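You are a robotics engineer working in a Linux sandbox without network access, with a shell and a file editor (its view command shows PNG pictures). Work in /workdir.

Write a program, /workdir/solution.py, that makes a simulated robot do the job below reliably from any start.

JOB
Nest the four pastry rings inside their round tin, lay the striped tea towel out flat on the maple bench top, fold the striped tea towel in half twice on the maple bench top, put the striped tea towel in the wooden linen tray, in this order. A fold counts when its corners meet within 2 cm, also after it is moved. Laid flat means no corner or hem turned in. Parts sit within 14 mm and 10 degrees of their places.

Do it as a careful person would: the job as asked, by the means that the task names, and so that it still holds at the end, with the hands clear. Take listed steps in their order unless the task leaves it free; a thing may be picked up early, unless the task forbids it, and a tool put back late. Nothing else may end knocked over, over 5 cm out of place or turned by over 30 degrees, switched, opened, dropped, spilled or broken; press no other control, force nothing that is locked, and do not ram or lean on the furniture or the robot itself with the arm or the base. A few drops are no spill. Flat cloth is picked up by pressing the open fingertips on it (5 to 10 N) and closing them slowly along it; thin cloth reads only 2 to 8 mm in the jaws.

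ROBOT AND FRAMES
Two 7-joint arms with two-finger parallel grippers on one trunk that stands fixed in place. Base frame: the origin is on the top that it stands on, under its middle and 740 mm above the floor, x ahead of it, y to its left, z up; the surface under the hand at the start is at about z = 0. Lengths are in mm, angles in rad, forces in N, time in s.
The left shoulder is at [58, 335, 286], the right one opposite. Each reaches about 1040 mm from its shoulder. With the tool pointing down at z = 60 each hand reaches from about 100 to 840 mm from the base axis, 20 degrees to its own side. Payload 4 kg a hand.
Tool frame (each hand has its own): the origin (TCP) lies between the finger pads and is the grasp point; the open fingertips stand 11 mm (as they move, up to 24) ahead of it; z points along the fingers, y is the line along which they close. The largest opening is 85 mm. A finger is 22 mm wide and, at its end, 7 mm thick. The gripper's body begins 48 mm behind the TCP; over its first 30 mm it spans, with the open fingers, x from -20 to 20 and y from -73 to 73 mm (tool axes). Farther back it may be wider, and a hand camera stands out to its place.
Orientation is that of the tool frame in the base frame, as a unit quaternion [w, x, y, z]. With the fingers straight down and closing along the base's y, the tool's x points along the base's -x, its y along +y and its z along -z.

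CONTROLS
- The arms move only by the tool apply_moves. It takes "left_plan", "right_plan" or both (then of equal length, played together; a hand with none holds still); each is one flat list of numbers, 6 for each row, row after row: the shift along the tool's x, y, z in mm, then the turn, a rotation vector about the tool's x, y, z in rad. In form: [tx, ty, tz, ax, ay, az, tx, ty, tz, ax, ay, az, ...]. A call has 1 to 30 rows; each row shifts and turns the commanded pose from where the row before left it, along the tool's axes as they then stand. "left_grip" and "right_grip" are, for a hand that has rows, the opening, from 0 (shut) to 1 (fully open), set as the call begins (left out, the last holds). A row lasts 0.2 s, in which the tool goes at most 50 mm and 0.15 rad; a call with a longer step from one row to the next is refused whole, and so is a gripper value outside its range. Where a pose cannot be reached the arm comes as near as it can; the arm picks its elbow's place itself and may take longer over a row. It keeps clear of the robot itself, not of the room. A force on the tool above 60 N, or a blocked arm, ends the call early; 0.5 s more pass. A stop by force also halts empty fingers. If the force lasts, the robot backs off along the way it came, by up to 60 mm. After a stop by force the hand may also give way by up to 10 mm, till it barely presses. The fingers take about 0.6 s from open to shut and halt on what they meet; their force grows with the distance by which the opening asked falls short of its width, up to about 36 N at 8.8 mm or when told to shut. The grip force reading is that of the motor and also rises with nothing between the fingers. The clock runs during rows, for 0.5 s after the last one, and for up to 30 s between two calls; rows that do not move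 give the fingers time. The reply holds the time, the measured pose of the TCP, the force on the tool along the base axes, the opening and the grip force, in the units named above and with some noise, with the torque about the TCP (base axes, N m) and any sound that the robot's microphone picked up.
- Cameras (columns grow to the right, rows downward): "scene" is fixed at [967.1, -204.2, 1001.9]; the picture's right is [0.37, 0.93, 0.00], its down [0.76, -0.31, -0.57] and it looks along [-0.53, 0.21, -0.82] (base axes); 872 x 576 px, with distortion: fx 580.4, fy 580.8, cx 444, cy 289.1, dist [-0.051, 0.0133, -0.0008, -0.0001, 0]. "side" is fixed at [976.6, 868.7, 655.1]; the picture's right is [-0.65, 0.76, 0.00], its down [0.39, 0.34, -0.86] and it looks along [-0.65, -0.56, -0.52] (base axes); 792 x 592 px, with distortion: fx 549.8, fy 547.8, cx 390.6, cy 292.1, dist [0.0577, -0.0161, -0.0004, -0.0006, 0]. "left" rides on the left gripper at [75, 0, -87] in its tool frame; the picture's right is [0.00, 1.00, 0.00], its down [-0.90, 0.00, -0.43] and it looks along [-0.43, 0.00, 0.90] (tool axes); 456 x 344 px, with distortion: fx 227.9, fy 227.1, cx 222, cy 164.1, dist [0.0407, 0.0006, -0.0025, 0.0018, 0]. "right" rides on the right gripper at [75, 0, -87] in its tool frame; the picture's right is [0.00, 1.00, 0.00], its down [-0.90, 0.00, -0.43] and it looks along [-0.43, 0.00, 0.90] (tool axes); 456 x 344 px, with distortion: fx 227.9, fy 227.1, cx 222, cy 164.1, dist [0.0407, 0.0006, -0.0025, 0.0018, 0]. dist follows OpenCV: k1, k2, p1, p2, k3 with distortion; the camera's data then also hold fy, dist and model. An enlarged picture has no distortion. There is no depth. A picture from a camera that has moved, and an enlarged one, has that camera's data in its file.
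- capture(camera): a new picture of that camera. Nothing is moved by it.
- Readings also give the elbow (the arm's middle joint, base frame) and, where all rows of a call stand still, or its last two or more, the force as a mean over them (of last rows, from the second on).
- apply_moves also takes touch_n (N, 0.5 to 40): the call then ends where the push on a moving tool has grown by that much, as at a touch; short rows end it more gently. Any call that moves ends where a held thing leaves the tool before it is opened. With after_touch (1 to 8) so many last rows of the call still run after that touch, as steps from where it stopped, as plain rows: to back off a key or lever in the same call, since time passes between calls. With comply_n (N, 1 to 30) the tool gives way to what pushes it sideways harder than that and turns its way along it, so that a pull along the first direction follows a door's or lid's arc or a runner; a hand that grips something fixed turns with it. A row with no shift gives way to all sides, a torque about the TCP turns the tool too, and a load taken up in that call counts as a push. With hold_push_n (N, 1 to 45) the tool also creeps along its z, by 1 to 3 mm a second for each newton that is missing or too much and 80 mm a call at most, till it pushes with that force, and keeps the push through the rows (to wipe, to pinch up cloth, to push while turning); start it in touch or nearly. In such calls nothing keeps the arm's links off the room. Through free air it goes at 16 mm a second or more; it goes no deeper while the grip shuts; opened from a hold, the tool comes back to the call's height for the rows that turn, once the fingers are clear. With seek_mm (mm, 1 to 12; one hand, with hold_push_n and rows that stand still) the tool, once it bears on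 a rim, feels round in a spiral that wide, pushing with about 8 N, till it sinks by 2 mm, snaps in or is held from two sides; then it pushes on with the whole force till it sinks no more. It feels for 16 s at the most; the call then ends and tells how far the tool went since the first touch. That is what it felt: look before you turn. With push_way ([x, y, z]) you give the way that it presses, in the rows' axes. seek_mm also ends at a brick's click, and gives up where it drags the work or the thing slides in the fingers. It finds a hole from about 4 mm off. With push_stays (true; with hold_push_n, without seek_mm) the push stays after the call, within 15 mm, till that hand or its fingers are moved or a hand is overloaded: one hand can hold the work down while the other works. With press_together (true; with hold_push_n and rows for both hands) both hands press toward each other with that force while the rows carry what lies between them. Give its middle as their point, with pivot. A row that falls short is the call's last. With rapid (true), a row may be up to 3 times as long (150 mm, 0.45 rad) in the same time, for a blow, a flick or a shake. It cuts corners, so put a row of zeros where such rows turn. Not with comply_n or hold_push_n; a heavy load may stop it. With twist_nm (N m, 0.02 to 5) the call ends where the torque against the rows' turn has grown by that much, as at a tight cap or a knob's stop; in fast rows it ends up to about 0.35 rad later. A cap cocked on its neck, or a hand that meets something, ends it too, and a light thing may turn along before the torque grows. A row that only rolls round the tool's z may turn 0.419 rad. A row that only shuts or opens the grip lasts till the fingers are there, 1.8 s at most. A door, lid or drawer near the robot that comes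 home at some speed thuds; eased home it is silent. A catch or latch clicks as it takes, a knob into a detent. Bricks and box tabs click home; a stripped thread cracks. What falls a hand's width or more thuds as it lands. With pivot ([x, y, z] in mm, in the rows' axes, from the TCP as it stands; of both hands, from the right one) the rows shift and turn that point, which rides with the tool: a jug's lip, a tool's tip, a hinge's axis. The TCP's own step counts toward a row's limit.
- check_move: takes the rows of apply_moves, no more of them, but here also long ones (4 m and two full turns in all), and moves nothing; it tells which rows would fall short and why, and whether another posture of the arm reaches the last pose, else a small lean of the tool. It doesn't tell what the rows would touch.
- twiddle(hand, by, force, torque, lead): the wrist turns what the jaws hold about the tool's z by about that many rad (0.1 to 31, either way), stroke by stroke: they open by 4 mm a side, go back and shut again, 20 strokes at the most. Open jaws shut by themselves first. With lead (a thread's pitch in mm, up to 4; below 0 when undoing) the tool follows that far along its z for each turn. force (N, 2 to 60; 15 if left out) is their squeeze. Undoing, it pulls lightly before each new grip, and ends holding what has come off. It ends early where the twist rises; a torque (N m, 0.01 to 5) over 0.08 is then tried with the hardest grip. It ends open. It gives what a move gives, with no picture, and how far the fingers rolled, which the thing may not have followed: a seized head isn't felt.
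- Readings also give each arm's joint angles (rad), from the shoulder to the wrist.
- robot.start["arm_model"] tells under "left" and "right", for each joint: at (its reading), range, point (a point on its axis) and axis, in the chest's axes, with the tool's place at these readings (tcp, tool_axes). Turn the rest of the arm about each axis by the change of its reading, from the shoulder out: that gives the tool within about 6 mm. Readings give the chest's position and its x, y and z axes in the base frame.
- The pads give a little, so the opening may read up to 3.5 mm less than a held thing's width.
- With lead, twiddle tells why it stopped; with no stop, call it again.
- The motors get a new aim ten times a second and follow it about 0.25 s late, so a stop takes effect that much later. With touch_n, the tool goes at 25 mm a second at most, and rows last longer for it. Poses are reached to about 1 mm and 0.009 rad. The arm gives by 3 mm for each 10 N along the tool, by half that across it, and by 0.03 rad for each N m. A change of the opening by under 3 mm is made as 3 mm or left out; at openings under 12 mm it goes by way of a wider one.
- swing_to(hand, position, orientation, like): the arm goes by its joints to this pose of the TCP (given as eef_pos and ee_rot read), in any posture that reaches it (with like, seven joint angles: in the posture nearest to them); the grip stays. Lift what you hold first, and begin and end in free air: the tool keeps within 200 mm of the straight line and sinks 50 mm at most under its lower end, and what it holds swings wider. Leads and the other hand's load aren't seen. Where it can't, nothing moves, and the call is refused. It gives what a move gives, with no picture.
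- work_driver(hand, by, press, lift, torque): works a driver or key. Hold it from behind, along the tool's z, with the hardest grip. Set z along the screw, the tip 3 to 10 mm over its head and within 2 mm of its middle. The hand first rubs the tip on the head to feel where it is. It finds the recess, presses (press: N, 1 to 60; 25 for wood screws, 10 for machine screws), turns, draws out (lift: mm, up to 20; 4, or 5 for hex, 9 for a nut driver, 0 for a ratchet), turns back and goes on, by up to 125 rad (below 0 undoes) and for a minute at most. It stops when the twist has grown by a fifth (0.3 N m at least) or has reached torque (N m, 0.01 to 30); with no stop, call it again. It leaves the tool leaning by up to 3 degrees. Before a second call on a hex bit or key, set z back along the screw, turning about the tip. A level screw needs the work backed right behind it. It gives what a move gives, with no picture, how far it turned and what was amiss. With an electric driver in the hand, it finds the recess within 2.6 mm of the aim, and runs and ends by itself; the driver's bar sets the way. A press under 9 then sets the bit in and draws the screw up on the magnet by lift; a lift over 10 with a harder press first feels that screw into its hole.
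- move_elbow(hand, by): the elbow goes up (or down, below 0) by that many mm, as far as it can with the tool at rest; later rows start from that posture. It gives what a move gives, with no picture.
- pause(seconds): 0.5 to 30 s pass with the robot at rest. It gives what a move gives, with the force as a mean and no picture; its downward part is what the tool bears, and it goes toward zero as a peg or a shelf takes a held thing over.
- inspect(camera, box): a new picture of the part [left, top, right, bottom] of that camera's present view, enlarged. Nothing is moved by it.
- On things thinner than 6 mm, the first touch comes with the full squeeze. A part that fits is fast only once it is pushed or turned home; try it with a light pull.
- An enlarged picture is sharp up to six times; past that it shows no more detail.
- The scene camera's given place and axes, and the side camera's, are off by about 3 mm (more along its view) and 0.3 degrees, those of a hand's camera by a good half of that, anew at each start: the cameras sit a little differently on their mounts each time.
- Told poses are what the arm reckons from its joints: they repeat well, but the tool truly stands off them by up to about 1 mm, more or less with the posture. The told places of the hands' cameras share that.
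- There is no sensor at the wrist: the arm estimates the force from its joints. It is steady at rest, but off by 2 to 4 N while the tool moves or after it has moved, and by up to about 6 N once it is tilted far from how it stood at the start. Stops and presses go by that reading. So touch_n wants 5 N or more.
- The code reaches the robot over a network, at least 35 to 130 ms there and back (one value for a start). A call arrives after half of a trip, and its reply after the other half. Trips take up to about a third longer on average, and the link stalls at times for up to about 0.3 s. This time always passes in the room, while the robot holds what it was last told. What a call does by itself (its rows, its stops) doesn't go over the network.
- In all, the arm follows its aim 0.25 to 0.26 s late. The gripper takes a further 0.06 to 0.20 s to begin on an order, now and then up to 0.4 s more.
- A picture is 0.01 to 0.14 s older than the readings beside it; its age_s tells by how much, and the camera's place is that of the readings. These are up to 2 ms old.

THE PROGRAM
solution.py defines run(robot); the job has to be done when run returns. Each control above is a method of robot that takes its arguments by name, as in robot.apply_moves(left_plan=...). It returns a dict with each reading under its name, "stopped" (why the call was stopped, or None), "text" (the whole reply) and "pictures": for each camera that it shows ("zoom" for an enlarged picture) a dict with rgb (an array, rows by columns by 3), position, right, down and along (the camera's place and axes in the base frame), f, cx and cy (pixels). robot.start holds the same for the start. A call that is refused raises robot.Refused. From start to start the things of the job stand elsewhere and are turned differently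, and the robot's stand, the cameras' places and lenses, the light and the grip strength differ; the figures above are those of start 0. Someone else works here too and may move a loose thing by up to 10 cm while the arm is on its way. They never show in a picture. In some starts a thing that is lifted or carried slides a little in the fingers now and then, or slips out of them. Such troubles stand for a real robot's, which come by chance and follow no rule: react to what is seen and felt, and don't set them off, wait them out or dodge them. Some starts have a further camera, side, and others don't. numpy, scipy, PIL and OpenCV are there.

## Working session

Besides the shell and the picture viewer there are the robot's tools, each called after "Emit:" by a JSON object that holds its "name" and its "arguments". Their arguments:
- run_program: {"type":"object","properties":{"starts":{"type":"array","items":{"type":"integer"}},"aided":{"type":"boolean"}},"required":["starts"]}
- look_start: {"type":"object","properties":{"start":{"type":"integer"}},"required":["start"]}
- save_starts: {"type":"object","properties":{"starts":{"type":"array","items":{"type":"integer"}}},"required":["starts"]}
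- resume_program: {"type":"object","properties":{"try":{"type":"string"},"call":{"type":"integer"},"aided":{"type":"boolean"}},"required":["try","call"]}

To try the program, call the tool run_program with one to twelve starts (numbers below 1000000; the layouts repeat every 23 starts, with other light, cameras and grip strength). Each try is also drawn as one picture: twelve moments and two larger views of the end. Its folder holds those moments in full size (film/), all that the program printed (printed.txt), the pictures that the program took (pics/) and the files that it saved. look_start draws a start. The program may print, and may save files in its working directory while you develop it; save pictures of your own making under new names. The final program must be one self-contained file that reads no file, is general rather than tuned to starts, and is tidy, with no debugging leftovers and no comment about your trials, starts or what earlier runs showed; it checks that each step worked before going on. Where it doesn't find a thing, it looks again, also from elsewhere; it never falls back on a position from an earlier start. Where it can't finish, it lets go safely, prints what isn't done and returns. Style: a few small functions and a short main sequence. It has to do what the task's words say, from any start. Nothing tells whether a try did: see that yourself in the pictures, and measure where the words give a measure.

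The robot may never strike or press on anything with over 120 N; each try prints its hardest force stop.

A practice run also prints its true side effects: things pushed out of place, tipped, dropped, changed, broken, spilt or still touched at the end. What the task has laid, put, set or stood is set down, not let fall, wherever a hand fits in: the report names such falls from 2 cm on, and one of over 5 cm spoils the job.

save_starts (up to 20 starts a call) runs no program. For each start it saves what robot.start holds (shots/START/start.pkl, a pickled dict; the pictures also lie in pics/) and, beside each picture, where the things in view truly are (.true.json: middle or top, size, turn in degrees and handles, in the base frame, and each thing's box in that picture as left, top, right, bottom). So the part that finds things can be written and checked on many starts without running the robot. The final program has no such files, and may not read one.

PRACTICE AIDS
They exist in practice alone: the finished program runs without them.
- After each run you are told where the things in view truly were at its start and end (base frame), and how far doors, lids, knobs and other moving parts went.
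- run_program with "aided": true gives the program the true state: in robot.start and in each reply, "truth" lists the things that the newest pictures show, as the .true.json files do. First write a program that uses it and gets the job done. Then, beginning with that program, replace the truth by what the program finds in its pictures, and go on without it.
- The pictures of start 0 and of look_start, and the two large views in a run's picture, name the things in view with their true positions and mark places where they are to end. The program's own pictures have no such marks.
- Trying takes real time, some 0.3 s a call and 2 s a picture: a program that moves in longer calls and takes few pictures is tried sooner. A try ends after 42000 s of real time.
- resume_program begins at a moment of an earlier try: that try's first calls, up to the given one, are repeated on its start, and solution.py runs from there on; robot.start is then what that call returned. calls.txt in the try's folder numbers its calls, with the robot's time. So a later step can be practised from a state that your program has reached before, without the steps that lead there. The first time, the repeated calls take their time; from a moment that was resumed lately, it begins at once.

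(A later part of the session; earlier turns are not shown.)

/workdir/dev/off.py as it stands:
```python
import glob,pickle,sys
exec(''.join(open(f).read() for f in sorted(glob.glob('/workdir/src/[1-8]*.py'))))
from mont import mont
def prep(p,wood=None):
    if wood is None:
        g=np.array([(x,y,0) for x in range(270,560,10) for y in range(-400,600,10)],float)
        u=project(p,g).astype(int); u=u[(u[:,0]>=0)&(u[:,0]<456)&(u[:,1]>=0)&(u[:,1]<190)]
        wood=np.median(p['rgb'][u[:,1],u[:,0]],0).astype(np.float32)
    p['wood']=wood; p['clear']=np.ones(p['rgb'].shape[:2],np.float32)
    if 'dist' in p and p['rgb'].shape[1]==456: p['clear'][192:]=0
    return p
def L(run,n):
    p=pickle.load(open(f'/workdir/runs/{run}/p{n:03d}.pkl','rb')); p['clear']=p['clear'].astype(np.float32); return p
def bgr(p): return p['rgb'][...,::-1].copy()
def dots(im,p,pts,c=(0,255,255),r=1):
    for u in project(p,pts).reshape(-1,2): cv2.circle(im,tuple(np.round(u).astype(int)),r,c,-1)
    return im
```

```bash
cd /workdir; cat src/27_cloth.py src/45_tray.py dev/hooks.py dev/xlib.py dev/q4.py dev/sum2.py dev/tm.py dev/keys.py
```

```text
Cloth = namedtuple("Cloth", "plan mask outline")
Sheet = namedtuple("Sheet", "corners hems missing")  # from the far left corner and the left hem on, anticlockwise


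def find_cloth(picture, z):
    plan = Plan([picture], (110, -620), (BENCH_FRONT, 560), z, 1.5)
    mask = towel_mask(plan)
    if mask.sum() * plan.step ** 2 < 4000:
        return None
    contour = max(cv2.findContours(mask.astype(np.uint8), cv2.RETR_EXTERNAL, cv2.CHAIN_APPROX_NONE)[0], key=len)[:, 0]
    return Cloth(plan, mask, plan.points[contour[:, 1], contour[:, 0]])


def cloth_area(cloth):
    return cloth.mask.sum() * cloth.plan.step ** 2


def cloth_near(cloth, at, radius):
    points = cloth.plan.points[cloth.mask]
    return points[norm(points - at) < radius]


def cloth_tip(cloth, score):
    """The outline's point with the highest score, and the direction from it into the cloth."""
    tip = cloth.outline[np.argmax(score)]
    return tip, unit(cloth_near(cloth, tip, 60).mean(0) - tip)


def free_corner(cloth, y):
    """The point of a heap, in easy reach of the left hand, that sticks out farthest and is most like a square corner."""
    filled = cv2.filter2D(cloth.mask.astype(np.float32), -1, disc(30 / cloth.plan.step).astype(np.float32))
    share = cloth.plan.read(filled, cloth.outline) / disc(30 / cloth.plan.step).sum()
    awkward = (np.abs(norm(cloth.outline - SHOULDERS["left"][:2]) - 480) > 240) | (cloth.outline[:, 0] > BENCH_FRONT - 4)
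    awkward |= np.abs(cloth.outline[:, 1] - y) > TOWEL_LONG / 2 + 40
    out = norm(cloth.outline - cloth.plan.points[cloth.mask].mean(0))
    return cloth_tip(cloth, out - 300 * np.abs(share - 0.25) - 200 * awkward)


def hem_line(outline, a, b, first, last):
    """A point on, and the direction of, the outline along the given stretch of the way from a to b."""
    along, aside = ((outline - a) @ np.array([unit(b - a), across(unit(b - a))]).T).T
    points = outline[(along > first) & (along < last) & (np.abs(aside) < 50)]
    if len(points) < 8:
        return a, unit(b - a)
    line = cv2.fitLine(points.astype(np.float32), cv2.DIST_L1, 0, 0.01, 0.01).ravel().astype(float)
    return line[2:], line[:2]


def crossing(one, other):
    return one[0] + one[1] * ((other[0] - one[0]) @ across(other[1])) / (one[1] @ across(other[1]) + 1e-9)


def fit_sheet(cloth):
    """Cloth as a four-sided sheet: where its hems would meet, their middles, and how much of each corner is missing."""
    outline = cloth.outline
    angle = (np.radians(cv2.minAreaRect(outline.astype(np.float32))[2]) + np.pi / 4) % (np.pi / 2) - np.pi / 4
    corners = [outline[np.argmax(outline @ heading(angle + np.pi / 4 + k * np.pi / 2))] for k in range(4)]
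    for _ in range(2):
        corners = [crossing(*(hem_line(outline, a, b, 25, 0.45 * norm(b - a)) for b in (corners[k - 1], corners[k - 3])))
                   for k, a in enumerate(corners)]
    hems = [crossing(hem_line(outline, a, b, 0.35 * norm(b - a), 0.65 * norm(b - a)), ((a + b) / 2, across(unit(b - a))))
            for a, b in zip(corners, corners[1:] + corners)]
    return Sheet(np.array(corners), np.array(hems), np.array([norm(outline - corner).min() for corner in corners]))


def side_lengths(sheet):
    return norm(sheet.corners - sheet.hems) + norm(np.roll(sheet.corners, -1, 0) - sheet.hems)


def stripe_direction(cloth, at, radius):
    """The way the stripes run around a place."""
    blue = cv2.GaussianBlur(cloth.plan.masks["blue"].astype(np.float32), (0, 0), 2)
    slopes = np.stack(np.gradient(blue), -1)[norm(cloth.plan.points - at) < radius]
    return np.linalg.eigh(slopes.T @ slopes)[1][:, 0]




# ---------------------------------------------------------------- the tray

TRAY_WALL = 8
EASY_Y = 105  # where across the bench both hands work best together
ROOM = (TOWEL_LONG / 2 + 38, TOWEL_LONG / 2 + 22)  # wanted from the flat towel's middle to the tray and to the board


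def look_down(bot, hand, at, distance, size, others=()):
    """A picture of a stretch of the bench from above, with the other hands named taken out of the way."""
    tips = tips_of(view_pose(at_height(at, 0), distance, -np.pi))
    bot.rise([hand, *others], TRAVEL_HEIGHT)
    bot.unwind([hand, *others])
    ways = {other: [parked(other)] for other in others}
    bot.follow({**ways, hand: [fingertips(hand, tips, tips[2], -np.pi)]}, grips={hand: MAX_OPENING}, rest=1)
    return bot.look(hand, at_height(rect_outline(Rect(np.asarray(at, float)[:2], 0, size)), 10))


def measure_wooden(bot, hand, finder, places):
    """The tray or the board, by a hand's camera."""
    for place in places:
        found = finder([look_down(bot, hand, place, 520, (460, 560))])
        if found:
            return found
    raise Trouble("the tray or the board is nowhere to be seen")


def measure_tray(bot):
    tray = measure_wooden(bot, "right", find_tray, [(380, -290), (380, -150), (420, -420)])
    return tray._replace(angle=(tray.angle + np.pi / 2) % np.pi - np.pi / 2)


def slide_tray(bot, tray, shift):
    """Take the tray by the middle of its left wall and slide it over the bench."""
    wall = tray.at + rect_axes(tray)[1] * (TRAY_SIZE[1] - TRAY_WALL) / 2
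    nearest = norm(np.linspace(wall, wall + shift, 8) - SHOULDERS["right"][:2]).min()
    lean = 1.1 * least_lean(nearest, TRAY_HEIGHT) * rect_axes(tray)[0]
    bot.move("right", fingertips("right", wall, 90, tray.angle - np.pi, 30),
             fingertips("right", wall, TRAY_HEIGHT + 8, tray.angle - np.pi, 30, lean), grip=30)
    if bot.feel("right", -22 * UP, 5):
        raise Trouble("the fingers met the tray's rim")
    bot.grip({"right": 0})
    held = TRAY_WALL - 4 < bot.opening("right") < TRAY_WALL + 3
    if held:
        bot.shift({"right": at_height(shift, 0)}, 15)
    bot.grip({"right": 24})
    bot.rise(["right"], TRAVEL_HEIGHT)
    if not held:
        raise Trouble("the fingers did not get hold of the tray")


def side_toward_towel(rect, sign):
    outline = rect_outline(rect)
    return sign * np.max(sign * outline[outline[:, 0] > BENCH_FRONT - TOWEL_SHORT - 30, 1])


class Bench:
    """The free stretch of the bench between the tray and the board, and how far the tray was slid to widen it."""

    def __init__(self, bot):
        self.bot, self.slid, self.middle = bot, np.zeros(2), EASY_Y

    @property
    def folding_y(self):
        return np.clip(EASY_Y, self.middle - 95, self.middle + 95)

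    def move_tray(self, tray, shift):
        slide_tray(self.bot, tray, shift)
        moved = measure_tray(self.bot)
        self.slid = self.slid + (shift if norm(moved.at - tray.at - shift) > 25 else moved.at - tray.at)
        return moved

    def make_room(self):
        board = measure_wooden(self.bot, "left", find_board, [(420, 440), (420, 300), (420, 560)])
        tray, high = measure_tray(self.bot), side_toward_towel(board, -1) - ROOM[1]
        lack = side_toward_towel(tray, 1) + ROOM[0] - high
        if lack > 8:
            tray = self.move_tray(tray, np.array([max(135 - rect_corners(tray)[:, 0].min(), 0), -lack]))
        self.middle = (side_toward_towel(tray, 1) + ROOM[0] + high) / 2

    def bring_tray(self):
        """Slide the tray beside the folded towel, where both hands can work in it."""
        tray, place = measure_tray(self.bot), np.array([395, self.folding_y - 310])
        for _ in range(3):
            if norm(place - tray.at) < 25:
                return tray
            try:
                tray = self.move_tray(tray, place - tray.at)
            except Trouble:
                tray = measure_tray(self.bot)
        raise Trouble("the tray would not come within reach of both hands")

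    def restore(self):
        for _ in range(3):
            if norm(self.slid) < 10:
                return
            with suppress(Trouble):
                self.move_tray(measure_tray(self.bot), -self.slid)
        raise Trouble("the tray is not back in its place")



V = {}
_find_cloth = find_cloth
def find_cloth(picture, z):
    cl = _find_cloth(picture, z)
    try:
        c, t = tt(); s = fit_sheet(cl)
        gap = max(norm(a - b) for a in c for b in c)
        log('SEEN', f"open {t['lies_open']} top {t['top_z']:.0f} area {cloth_area(cl) / TOWEL_LONG / TOWEL_SHORT:.2f} miss {_c(s.missing)} len {_c(side_lengths(s))} pairs {norm(c[0] - c[1]):.0f},{norm(c[2] - c[3]):.0f} all {gap:.0f}", 'T', _c(c), 'S', _c(s.corners))
    except Exception as e: log('SEEN ?', repr(e))
    return cl
_pinch = pinch
def pinch(bot, spots, kind, still=(0, 0)):
    n = _S['n']; r = _pinch(bot, spots, kind, still)
    steps = max(5, int(np.ceil((kind.opening - max(kind.thickest, 9)) / 9.5)))
    log('PINCH', *[f"{h[0]}{bot.opening(h)}/{bot.readings[h + '_grasp_force']:.0f}" for h in spots], 'jam' * ((_S['n'] - n - 5 - steps) // 2))
    if V.get('snap') and kind.force > 10:
        for h in spots: snap(bot, h, tips_of(bot.pose(h)), 110, 90, f'{h[0]} w{bot.opening(h)}', 250)
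    return r
_carry = carry
def carry(bot, hold, way, step=48, rest=0, lean=None):
    _carry(bot, hold, way, step, rest, lean)
    if V.get('lay') and V.get('aided'): state(bot, 'hang' if rest else 'laid')
_lay_doubled = lay_doubled
def lay_doubled(*a, **k):
    V['lay'] = 1
    try: _lay_doubled(*a, **k)
    finally: V['lay'] = 0
def _step(name):
    f = globals()[name]
    def g(*a, **k):
        log('STEP', name + (str(a[2]) if name == 'smooth_corner' else '')); r = f(*a, **k)
        if name == 'stretch': log('span', r)
        if name == 'spread_towel': log('STAGE flat')
        if name == 'nest_rings': log('STAGE room')
        if name == 'lay_in_tray': log('STAGE tray', a[2], _truth('linen tray'))
        return r
    globals()[name] = g
for _n in ('nest_rings', 'spread_towel', 'take_diagonal', 'take_long_hem', 'lay_inward', 'lay_outward', 'draw_into_place', 'smooth_corner', 'fold_across', 'fold_along', 'move_folded', 'slide_tray', 'slide_cloth', 'stretch', 'set_cloth_down', 'lay_in_tray'): _step(_n)
_trace('measure_wooden', lambda a: 'linen tray' if a[1] == 'right' else 'drying')

# ---- experiment helpers
_T = []
def tt():
    t = _truth('tea towel') or {'own_corners': np.zeros((4, 3)), 'lies_open': 0, 'top_z': 0}; return np.array(t['own_corners']), t
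def _c(a): return str(np.round(a).astype(int).tolist()).replace(' ', '')
def state(bot, tag=''):
    bot.robot.capture(camera='scene'); c, t = tt()
    log('STATE', tag, f"open {t['lies_open']} top {t['top_z']:.0f} pairs {norm(c[0] - c[1]):.0f},{norm(c[2] - c[3]):.0f} all {max(norm(a - b) for a in c for b in c):.0f}", _c(c)); return c
def snap(bot, cam, centre, w, h, label='', px=300):
    now = bot.camera_now(cam); d = (np.array(centre) - now['position']) @ now['along']
    p = project(now, np.array([centre], float))[0]; size = np.array(bot.robot.start['pictures'][cam]['rgb'].shape[1::-1]); half = np.array([w, h]) / 2 * now['f'] / d
    p = np.clip(p, half, size - half); box = [int(v) for v in (*np.maximum(p - half, 0), *np.minimum(p + half, size))]
    pic = bot.robot.inspect(camera=cam, box=box)['pictures']['zoom']; im = np.ascontiguousarray(pic['rgb'][..., ::-1])
    if pic['down'][2] > 0.3: im = np.ascontiguousarray(im[::-1, ::-1])
    im = cv2.resize(im, (px, int(px * h / w)), interpolation=cv2.INTER_AREA)
    cv2.putText(im, label, (3, 14), 0, 0.45, (0, 0, 255), 1); _T.append(im)
def sheet_out(name, cols):
    if not _T: return
    H = max(i.shape[0] for i in _T); W = max(i.shape[1] for i in _T); rows = -(-len(_T) // cols); out = np.zeros((rows * H, cols * W, 3), np.uint8)
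    for k, i in enumerate(_T): out[k // cols * H:k // cols * H + i.shape[0], k % cols * W:k % cols * W + i.shape[1]] = i
    cv2.imwrite(name + '.png', out); _T.clear()
def swing(bot, hand, pose):
    x, y, z, w = Rotation.from_matrix(pose.axes).as_quat().tolist()
    bot.readings = bot.robot.swing_to(hand=hand, position=pose.at.tolist(), orientation=[w, x, y, z])
def side_view(bot, x, y, z=75):
    s = 0.7071
    for ax in (np.array([[0, -s, -s], [-1, 0, 0], [0, s, -s]]).T, np.array([[0, -s, -s], [1, 0, 0], [0, s, -s]]).T):
        if np.linalg.det(ax) > 0: break
    bot.grip({'right': 85})
    swing(bot, 'right', Pose(np.array([x, y, 220.]), ax))
    p = bot.pose('right'); bot.send({'right': [Pose(p.at + (np.array([x, y, z]) - p.at) * t, p.axes) for t in np.linspace(0, 1, 6)]})
PATIENCE = 520
def tail_view(bot, sheet, label):
    """low look at the corner stack from the right"""
    at = sheet.corners[2] + [15, 0]; bot.park(['left'])
    bot.move('right', fingertips('right', at + [0, -95], 120, -1.5 * np.pi, 85, np.array([-0.25, 0.3])), fingertips('right', at + [0, -75], 50, -1.5 * np.pi, 85, np.array([-0.25, 0.3])), grip=85, rest=1)
    bot.look('right', ball(at_height(at, 8), 45)); snap(bot, 'right', at_height(at, 8), 100, 60, label, 330); bot.rise(['right'], 150)
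_spread = spread_towel
def spread_towel(bot, y):
    sheet = _spread(bot, y)
    if V['iron']:
        for k in V['iron']: smooth_corner(bot, sheet, k)
        sheet = fit_sheet(see_towel(bot, "left", (FLAT_X, y)))
    return sheet
_fold_along = fold_along
def fold_along(bot, sheet, y):
    sheet = _fold_along(bot, sheet, y)
    try: tail_view(bot, sheet, 'folded')
    except Trouble as e: print(e); bot.park(HANDS)
    return sheet
_ls = lies_square
def lies_square(sheet, size, slack):
    ok = _ls(sheet, size, slack)
    if not ok and slack > 10: log('CHECK not square', slack); return _ls(sheet, size, 30)
    return ok
_run0 = _run
def _run(robot):
    global CREASE_PINCH, PATIENCE
    bot = Bot(robot); bench = Bench(bot)
    k = KEYS.get(int(abs(sum(robot.start['pictures']['scene']['position'])) * 10), 0)
    CREASE_PINCH = CREASE_PINCH._replace(force=(10.5, 18)[k % 2])
    V.update(aided=1, snap=1, slide=1, iron=((), (0, 3), (3, 2))[k % 3]); log('gap', V['iron'], CREASE_PINCH.force)
    try:
        attempt({"ready": bot.calibrate, "rings": lambda: nest_rings(bot), "towel": lambda: put_towel_away(bot, bench)})
        V['snap'] = 0
        if _S['t'] < 520:
            log('STAGE again'); tray = measure_tray(bot); PATIENCE = _S['t'] + 150; V['iron'] = ()
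            pinch(bot, {"right": (tray.at, tray.angle - np.pi)}, DOUBLED_PINCH); set_cloth_down(bot, bench.folding_y)
            bench.make_room()
            while bot.has_time():
                try: spread_towel(bot, bench.middle); break
                except Trouble as e: print(e); set_cloth_down(bot, bench.folding_y)
    finally:
        if _T: cv2.imwrite('exp.png', np.hstack([cv2.resize(i, (int(i.shape[1] * 200 / i.shape[0]), 200)) for i in _T]))
import sys,re,glob
def rel(t):
    c=eval(t); return '('+' '.join(f'{p[0]-c[0][0]},{p[1]-c[0][1]},{p[2]}' for p in c[1:])+')'
run=sys.argv[1]; frm=sys.argv[2] if len(sys.argv)>2 else 'STAGE room'; to=sys.argv[3] if len(sys.argv)>3 else 'zzz'; only=sys.argv[4].split(',') if len(sys.argv)>4 else None
for f in sorted(glob.glob(f'/workdir/runs/{run}_start*/log.txt'),key=lambda f:int(re.findall(r'start(\d+)',f)[0])):
    s=re.findall(r'start(\d+)',f)[0]
    if only and s not in only: continue
    on=False; out=[]
    for l in open(f):
        l=l.strip(); m=re.match(r'\[(\d+)\|(\d+)\] (.*)',l)
        if not m: continue
        n,t,b=m.groups()
        if b.startswith('gap') and frm!='STAGE room': out.append(b[4:])
        if frm in b: on=True
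        if to in b: out.append(f'@{t}'); break
        if not on: continue
        if b.startswith('STEP') and 'stretch' not in b: out.append('|'+b[5:].replace('take_','').replace('lay_','').replace('_into_place',''))
        elif b.startswith('span'): out.append(b.split('.')[0])
        elif b.startswith('PINCH'): out.append(re.sub(r'/\d+','',b[6:]).strip())
        elif b.startswith('SEEN'):
            g=re.match(r'SEEN open (\S+) top (\S+) area (\S+) miss (\S+) len (\S+) pairs (\S+) all (\S+) T (\S+) S (\S+)',b)
            if not g: continue
            if frm=='STAGE room': out.append(f'#{n} o{g[1]}'+(f' m{g[4]} l{g[5]}' if float(g[3])>0.9 else ''))
            else: out.append(f'\n   #{n} o{g[1]} top{g[2]} l{g[5]} p{g[6]} a{g[7]} {rel(g[8])}')
        elif b.startswith('STATE hang'): out.append('hang z'+str([c[2] for c in eval(b[b.index('[['):])]).replace(' ',''))
        elif b.startswith('STATE'): out.append(b.split()[1]+':'+re.findall(r'all (\d+)',b)[0]+rel(b[b.index('[['):]))
        elif b.startswith('HANG'): out.append('hang z'+str([c[2] for c in eval(b[5:])]).replace(' ',''))
        elif b.startswith(('PRINT','CHECK')): out.append('!'+b[6:90])
        elif b.startswith('STAGE crease'): out.append(b[12:])
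        elif 'out of reach' in b: out.append('REACH:'+re.findall(r'\(row \d+: ([^;(]*)',b)[0])
        elif 'swing_to' in b: out.append('SWING')
        elif b.startswith('real'): out.append(b)
    print(s+':',' '.join(out))
"""montage of logged pictures: tm.py out cols width run:n,n,n run:n ..."""
import sys,os; sys.path.insert(0,'/workdir/dev')
from off import *
def towel_truth(p):
    for o in p.get('truth') or []:
        if 'own_corners' in o: return np.array(o['own_corners'])
def show(run,n,w,mark=True):
    p=L(run,n); im=bgr(p); s=w/im.shape[1]
    im=cv2.resize(im,None,fx=s,fy=s,interpolation=cv2.INTER_AREA)
    c=towel_truth(p)
    if c is not None and mark:
        for i,u in enumerate(project(p,c)*s):
            u=tuple(np.clip(u,-999,2999).astype(int).tolist()); cv2.circle(im,u,2,(0,0,255),-1); cv2.putText(im,str(i),(u[0]+4,u[1]-4),0,0.45,(0,0,255),1)
    cv2.putText(im,f"{run.split('start')[1]}:{n}",(3,14),0,0.5,(0,255,255),1)
    return im
if __name__=='__main__':
    out,cols,w=sys.argv[1],int(sys.argv[2]),int(sys.argv[3]); ims=[]
    for a in sys.argv[4:]:
        run,ns=a.split(':')
        if ns in('scene','left','right','all'):
            ns=[int(f[1:-4]) for f in sorted(os.listdir('/workdir/runs/'+run)) if f.endswith('.pkl') and int(f[1:-4])>5 and ns in('all',L(run,int(f[1:-4]))['camera'])]
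        else: ns=[int(n) for n in ns.split(',')]
        ims+=[show(run,n,w) for n in ns]
    mont(ims,cols,'/workdir/v/'+out+'.png')
import sys,pickle
print('KEYS =',{int(abs(sum(pickle.load(open(f'/workdir/shots/{s}/start.pkl','rb'))['pictures']['scene']['position']))*10):k for k,s in enumerate(sys.argv[1].split(','))})
```

```bash
cd /workdir; cat src/20_vision.py; sed -n '/def find_cloth/,$p' src/25_finders.py; cat dev/mock.py; ls runs | tail -30; df -h /workdir | tail -1; nproc
```

```text
# ---------------------------------------------------------------- pictures

def project(picture, points):
    rays = np.asarray(points, float) - picture["position"]
    depth = np.maximum(rays @ picture["along"], 1.0)
    x, y = rays @ picture["right"] / depth, rays @ picture["down"] / depth
    if "dist" in picture:
        k1, k2, p1, p2, k3 = picture["dist"]
        r = np.minimum(x * x + y * y, 2.0)
        gain = 1 + r * (k1 + r * (k2 + r * k3))
        x, y = x * gain + 2 * p1 * x * y + p2 * (r + 2 * x * x), y * gain + p1 * (r + 2 * y * y) + 2 * p2 * x * y
    return np.stack([picture["cx"] + picture["f"] * x, picture["cy"] + picture.get("fy", picture["f"]) * y], -1)


def sample(image, pixels, beyond=0.0):
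    return ndimage.map_coordinates(image.astype(np.float32, copy=False), [pixels[..., 1], pixels[..., 0]],
                                   output=float, order=1, cval=beyond)


def disc(radius):
    size = 2 * int(round(radius)) + 1
    return cv2.getStructuringElement(cv2.MORPH_ELLIPSE, (size, size))


def morph(mask, operation, radius):
    return cv2.morphologyEx(mask.astype(np.uint8), operation, disc(radius)) > 0


def largest(mask):
    labels, count = ndimage.label(mask)
    return labels == 1 + np.argmax(np.bincount(labels.ravel())[1:]) if count else mask


def edge_distance(mask):
    """Signed distance in pixels from a mask's edge; below 0 inside it."""
    out, inside = (cv2.distanceTransform(m.astype(np.uint8), cv2.DIST_L2, 5) for m in (~mask, mask))
    return np.where(mask, 0.5 - inside, out - 0.5).clip(-1e3, 1e3)


def tints(rgb, wood):
    """Brightness, red against green and green against blue, as logarithms relative to the bench's wood."""
    logs = np.log(cv2.GaussianBlur(rgb.astype(np.float32), (0, 0), 0.8) / wood + 0.04)
    return logs.mean(-1), logs[..., 0] - logs[..., 1], logs[..., 1] - logs[..., 2]


def colours(rgb, wood):
    _, red, yellow = tints(rgb, wood)
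    masks = {"red": red > 0.35,
             "yellow": (yellow > 0.45) & (np.abs(red) < 0.25),
             "green": (red < -0.22) & (yellow > -0.06),
             "blue": yellow < -0.5}
    painted = np.any(list(masks.values()), 0)
    masks["grey"] = (red + yellow < -0.28) & ~painted
    masks["thing"] = masks["grey"] | painted
    return masks


class Plan:
    """What pictures show of a level plane, seen from straight above: rows run along x, columns along y."""

    def __init__(self, pictures, low, high, z=0.0, step=2.0):
        self.low, self.step = np.array(low, float), step
        self.points = np.stack(np.meshgrid(*(np.arange(a, b, step) for a, b in zip(low, high)), indexing="ij"), -1)
        self.rgb = np.ones(self.points.shape[:2] + (3,), np.float32)
        self.seen = np.zeros(self.points.shape[:2], bool)
        for picture in pictures:
            pixels = project(picture, at_height(self.points, z)).astype(np.float32)
            fresh = (sample(picture["clear"], pixels) > 0.99) & ~self.seen
            rgb = cv2.remap(picture["rgb"], pixels, None, cv2.INTER_LINEAR) / picture["wood"]
            self.rgb[fresh] = rgb[fresh]
            self.seen |= fresh
        self.masks = colours(self.rgb, 1.0)

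    def read(self, image, points, beyond=0.0):
        return sample(image, (np.asarray(points)[..., :2] - self.low)[..., ::-1] / self.step, beyond)

    def peak(self, score):
        return self.points[np.unravel_index(np.argmax(score), score.shape)]

    def morph(self, mask, operation, radius):
        return morph(mask, operation, radius / self.step)


def fit_rect(plan, feature, size, near, far):
    """The rectangle along whose outline the feature falls most from `near` inside to `far` outside."""
    def bands(at, angle):
        return [rect_outline(Rect(at, angle, np.add(size, 2 * grow)), 80) for grow in (-near, far)]

    reach = int(norm(size) / 2 / plan.step) + 10
    found = []
    for angle in np.radians(np.arange(-90, 90, 2)):
        kernel = np.zeros((2 * reach + 1,) * 2, np.float32)
        for band, sign in zip(bands(np.zeros(2), angle), (1, -1)):
            np.add.at(kernel, tuple(np.round(band / plan.step + reach).astype(int).T), sign / len(band))
        score = cv2.filter2D(feature, -1, kernel, borderType=cv2.BORDER_CONSTANT)
        found.append((score.max(), angle, plan.peak(score)))
    score, angle, at = max(found, key=lambda f: f[0])
    return Rect(at, angle, size), score


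"""kinematic dry run of solution.py: mock.py layout"""
import sys,os,pickle,json,numpy as np; sys.path.insert(0,'/workdir/dev'); sys.path.insert(0,'/workdir')
os.makedirs('/tmp/mock',exist_ok=True); os.chdir('/tmp/mock')
import solution as S, lay
from scipy.spatial.transform import Rotation as R
lo=int(sys.argv[1]); O=lay.things(lo)
class Refused(Exception): pass
class Mock:
    Refused=Refused
    def __init__(s):
        s.start=pickle.load(open(f'/workdir/shots/{lo}/start.pkl','rb')); s.r={k:v for k,v in s.start.items() if k!='pictures'}; s.t=0; s.worst={}
    def apply_moves(s,**kw):
        P={h:S.Bot.pose(type('B',(),{'readings':s.r}),h) for h in S.HANDS}; n=0; st=None
        rows={h:np.reshape(kw[h+'_plan'],(-1,6)) for h in S.HANDS if h+'_plan' in kw}
        assert len({len(r) for r in rows.values()})==1
        for i in range(len(next(iter(rows.values())))):
            for h,r in rows.items():
                assert np.linalg.norm(r[i,:3])<=50 and np.linalg.norm(r[i,3:])<=0.15,(h,r[i])
                p=P[h]; P[h]=p=S.Pose(p.at+p.axes@r[i,:3],p.axes@R.from_rotvec(r[i,3:]).as_matrix())
                w=p.at-312*p.axes[:,2]; d=np.linalg.norm(w-S.SHOULDERS[h]); yaw=S.lean_and_yaw(h,p)[1]-S.easy_yaw(h,p.at)
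                if not 228<d<722 or abs(yaw)>2.95: S.log('MOCK reach',h,p,d,yaw)
            seg={h:np.linspace(P[h].at-60*P[h].axes[:,2],P[h].at-312*P[h].axes[:,2],8) for h in P}
            d=np.linalg.norm(seg['left'][:,None]-seg['right'],axis=-1).min()
            if d<150: S.log('MOCK close',d,P['left'],P['right'])
            s.t+=0.2
        s.t+=0.6
        for h in rows:
            q=R.from_matrix(P[h].axes).as_quat(); s.r[h+'_eef_pos']=P[h].at; s.r[h+'_ee_rot']=q[[3,0,1,2]]
            if h+'_grip' in kw:
                g=kw[h+'_grip']; assert 0<=g<=1; hold=6.0 if 1 and s.r[h+'_grip_width']==30 and P[h].at[2]>33 and not kw.get('hold_push_n') else 4.5
                s.r[h+'_grip_width']=round(max(g*85,hold),1); s.r[h+'_grasp_force']=30 if g==0 else 0
        s.r['t']=s.t; return dict(s.r,stopped=st,text='')
    def capture(s,camera): return dict(s.r,pictures={camera:s.start['pictures'][camera]},text='')
    def inspect(s,camera,box): return dict(s.r,pictures={'zoom':s.start['pictures'][camera]},text='')
m=Mock()
def rect_of(k,size):
    c,_,y=O[k]; return S.Rect(np.array(c,float),np.radians(y-90),size)
state={'tray':rect_of('tray',S.TRAY_SIZE)}
S.find_tray=lambda p: state['tray']; S.find_board=lambda p: rect_of('board',S.BOARD_SIZE)
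_st=S.slide_tray
def st(bot,tray,shift): _st(bot,tray,shift); state['tray']=tray._replace(at=tray.at+shift)
S.slide_tray=st
def cloth(poly,stripe):
    pl=S.Plan([],(110,-620),(S.BENCH_FRONT,560),2,1.5); mask=np.zeros(pl.seen.shape,np.uint8)
    S.cv2.fillPoly(mask,[np.round((np.array(poly,float)-pl.low)/pl.step)[:,::-1].astype(np.int32)],1); mask=mask>0
    pl.masks['blue']=mask&((pl.points@S.across(S.heading(stripe)))%58<20)
    con=max(S.cv2.findContours(mask.astype(np.uint8),S.cv2.RETR_EXTERNAL,S.cv2.CHAIN_APPROX_NONE)[0],key=len)[:,0]
    return S.Cloth(pl,mask,pl.points[con[:,1],con[:,0]])
def box(x0,x1,y,w): return [(x0,y-w/2),(x1,y-w/2),(x1,y+w/2),(x0,y+w/2)]
F=int(os.environ.get('F',1))
def script():
    y=state['y']; t=np.array(O['towel']); fy=np.clip(105,y-95,y+95)
    yield cloth(t+np.array([[130,120],[40,110],[-100,0],[-100,-80],[60,-60],[110,40]]),0)
    yield cloth([(410,y-100),(450,y-60),(450,y+150),(340,y+150),(370,y-50)],0)
    for _ in range(2): yield cloth([(282,y-117*F),(540,y-280*F),(540,y+220*F)],0.92*F)
    yield cloth(box(260,548,y,440),1.57)
    yield cloth(box(300,630,y,470),1.57)
    b=box(232,564,y,470); yield cloth(b[:3]+[(252,y+235),(232,y+215)],1.57)
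    yield cloth(b,1.57)
    if S.V.get('iron'): yield cloth(b,1.57)
    yield cloth(box(232,564,fy,232),1.57)
    yield cloth(S.rect_corners(S.Rect(np.array([285.,fy+10]),-0.17,(167,238))),1.57)
    for _ in range(2): yield cloth(S.rect_corners(state['tray']._replace(size=(232,162))),0)
    while True: yield cloth(b,1.57)
_mr=S.Bench.make_room
def mr(s): _mr(s); state['y']=s.middle
S.Bench.make_room=mr
g=script(); S._find_cloth=lambda p,z: next(g)
S.state=lambda *a: None
S._truth=lambda n: {'own_corners':np.zeros((4,3)),'lies_open':0,'top_z':0}
S.find_tray=lambda p: state['tray']; S.mount_error=lambda *a: np.zeros(3); S.nest_rings=lambda bot: None
S.Bot.look=lambda s,c,a=None: None
S.snap=lambda *a: None
S.run(m)
L=open('log.txt').read().split('\n')
import itertools
out=[l[:150] for l in L if 'MOCK' in l or 'PRINT' in l or 'Error' in l or '  File' in l or 'STAGE tray' in l]
for k,grp in itertools.groupby(out,key=lambda l:l[l.find('MOCK'):][:12] if 'MOCK' in l else l): grp=list(grp); print(grp[len(grp)//2], f'x{len(grp)}' if len(grp)>1 else '')
020_start3
020_start4
020_start6
021_start21
022_start11
023_start0
023_start1
023_start10
023_start13
023_start14
023_start15
023_start17
023_start4
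023_start5
023_start7
023_start8
023_start9
024_start21
025_start11
025_start12
025_start15
025_start16
025_start18
025_start19
025_start2
025_start20
025_start21
025_start22
025_start3
025_start6
/dev/vda        252G  5.5G   76G   7% /
2
```

```bash
cd /workdir; for s in 15 2; do echo "== $s"; grep -E "SEEN|STEP|PRINT" runs/025_start$s/log.txt | cut -c1-260 | sed -n '1,200p' | grep -A3 -B1 draw_into | head -40; done
```

```text
== 15
[224|313] SEEN open 0.86 top 8 area 0.82 miss [0,3,2,0] len [269,467,265,468] pairs 455,469 all 545 T [[587,267,-47],[584,-188,-53],[311,-200,1],[306,269,5]] S [[576,271],[307,269],[312,-198],[576,-197]]
[224|313] STEP draw_into_place
[224|313] STEP slide_cloth
[233|327] SEEN open 1.0 top 8 area 1.01 miss [4,4,6,5] len [324,473,335,472] pairs 461,474 all 575 T [[584,252,1],[566,-209,5],[233,-203,1],[254,271,5]] S [[576,256],[253,271],[231,-201],[566,-216]]
[233|327] STEP draw_into_place
[233|327] STEP slide_cloth
[242|341] SEEN open 1.0 top 9 area 1.01 miss [4,4,7,4] len [331,472,333,469] pairs 459,474 all 573 T [[577,249,1],[562,-210,5],[232,-209,1],[248,265,5]] S [[578,252],[247,266],[229,-207],[562,-216]]
[242|341] STEP draw_into_place
[242|341] STEP slide_cloth
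[251|353] SEEN open 1.0 top 9 area 1.01 miss [4,5,6,4] len [331,473,333,469] pairs 459,474 all 574 T [[577,249,1],[561,-210,5],[231,-209,1],[248,265,5]] S [[578,252],[247,265],[229,-207],[561,-216]]
[251|353] STEP draw_into_place
[251|353] STEP slide_cloth
[260|366] SEEN open 1.0 top 9 area 1.02 miss [4,4,7,4] len [331,475,333,469] pairs 460,474 all 573 T [[576,249,1],[560,-211,5],[231,-209,1],[248,265,5]] S [[579,252],[247,265],[227,-209],[560,-216]]
[260|366] STEP draw_into_place
[260|366] STEP slide_cloth
[269|378] SEEN open 1.0 top 9 area 1.02 miss [4,4,7,5] len [332,474,333,470] pairs 460,474 all 573 T [[576,249,1],[560,-211,5],[231,-209,1],[248,265,5]] S [[578,252],[247,265],[228,-208],[560,-218]]
[269|378] STEP draw_into_place
[269|378] STEP slide_cloth
[278|391] SEEN open 1.0 top 9 area 1.01 miss [4,4,6,5] len [331,473,332,471] pairs 460,474 all 573 T [[576,249,1],[560,-211,5],[231,-209,1],[248,265,5]] S [[578,252],[247,265],[229,-207],[560,-218]]
[278|391] STEP draw_into_place
[278|391] STEP slide_cloth
[287|404] SEEN open 1.0 top 9 area 1.02 miss [4,4,7,5] len [332,473,333,471] pairs 460,473 all 573 T [[576,249,1],[560,-211,5],[230,-208,1],[248,265,5]] S [[579,252],[246,265],[227,-207],[559,-218]]
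[287|404] STEP draw_into_place
[287|404] STEP slide_cloth
[296|417] SEEN open 1.0 top 9 area 1.02 miss [5,5,6,5] len [335,473,333,470] pairs 460,474 all 573 T [[576,249,1],[560,-211,5],[230,-208,1],[246,266,5]] S [[579,253],[244,267],[228,-206],[560,-217]]
[296|417] STEP draw_into_place
[296|417] STEP slide_cloth
[305|429] SEEN open 1.0 top 9 area 1.02 miss [5,5,7,4] len [336,473,333,470] pairs 461,475 all 574 T [[575,250,1],[560,-211,5],[229,-208,1],[245,267,5]] S [[579,253],[243,267],[227,-206],[560,-217]]
[305|429] STEP draw_into_place
[305|429] STEP slide_cloth
[314|441] SEEN open 1.0 top 9 area 1.02 miss [5,3,7,4] len [335,473,333,471] pairs 461,474 all 574 T [[575,250,1],[559,-211,5],[229,-208,1],[245,266,5]] S [[579,253],[244,267],[226,-206],[559,-217]]
[314|441] STEP draw_into_place
[314|441] STEP slide_cloth
[323|454] SEEN open 1.0 top 9 area 1.02 miss [6,4,7,4] len [335,472,332,471] pairs 461,475 all 574 T [[575,250,1],[559,-211,5],[229,-208,1],[245,267,5]] S [[579,253],[244,267],[227,-206],[559,-217]]
[323|454] STEP draw_into_place
[323|454] STEP slide_cloth
[334|477] SEEN open 1.0 top 9 area 1.02 miss [5,4,6,4] len [335,473,332,471] pairs 461,475 all 574 T [[575,250,1],[559,-211,5],[229,-208,1],[245,267,5]] S [[579,253],[244,267],[227,-206],[559,-217]]
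[334|477] STEP draw_into_place
[334|477] STEP slide_cloth
[343|490] SEEN open 1.0 top 9 area 1.02 miss [6,3,5,4] len [335,473,332,471] pairs 461,475 all 574 T [[575,250,1],[559,-211,5],[229,-208,1],[245,267,5]] S [[579,254],[244,267],[227,-206],[559,-217]]
== 2
[232|320] SEEN open 0.85 top 12 area 0.81 miss [1,4,1,0] len [262,464,265,466] pairs 455,462 all 539 T [[586,384,-58],[586,-71,-49],[308,-74,1],[316,388,12]] S [[576,390],[315,394],[312,-70],[577,-76]]
[232|320] STEP draw_into_place
[232|320] STEP slide_cloth
[241|337] SEEN open 1.0 top 14 area 1.01 miss [6,3,3,6] len [332,469,319,475] pairs 462,471 all 576 T [[554,400,3],[588,-61,2],[257,-94,1],[231,376,14]] S [[557,407],[226,379],[258,-88],[576,-68]]
[241|337] STEP draw_into_place
[241|337] STEP slide_cloth
[250|350] SEEN open 1.0 top 14 area 1.01 miss [5,1,5,9] len [327,469,335,473] pairs 462,470 all 578 T [[553,394,3],[574,-68,2],[244,-95,1],[231,375,14]] S [[555,399],[229,380],[245,-89],[579,-73]]
[250|350] STEP draw_into_place
[250|350] STEP slide_cloth
[259|364] SEEN open 1.0 top 14 area 1.01 miss [6,2,5,9] len [329,469,335,475] pairs 463,470 all 576 T [[553,394,3],[573,-69,2],[243,-92,1],[230,378,14]] S [[556,400],[227,382],[243,-86],[578,-74]]
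[259|364] STEP draw_into_place
[259|364] STEP slide_cloth
[268|378] SEEN open 1.0 top 14 area 1.01 miss [6,3,4,8] len [329,469,335,475] pairs 463,470 all 578 T [[553,394,3],[572,-69,2],[241,-92,1],[230,378,14]] S [[556,400],[227,383],[241,-87],[576,-74]]
[268|378] STEP draw_into_place
[268|378] STEP slide_cloth
[277|391] SEEN open 1.0 top 14 area 1.01 miss [7,2,5,8] len [328,469,335,475] pairs 463,470 all 578 T [[553,394,3],[572,-69,2],[241,-92,1],[231,378,14]] S [[555,401],[228,382],[241,-87],[576,-74]]
[277|391] STEP draw_into_place
[277|391] STEP slide_cloth
[286|404] SEEN open 0.99 top 14 area 1.01 miss [6,2,3,8] len [327,470,334,474] pairs 464,471 all 579 T [[554,391,3],[567,-73,2],[236,-93,1],[231,378,14]] S [[556,396],[229,383],[237,-87],[571,-77]]
[286|404] STEP smooth_corner3
```

```bash
cd /workdir; python3 dev/tm.py a 4 480 025_start18:225,236,247,275 025_start22:206,217,228
```

```text
(no output)
```

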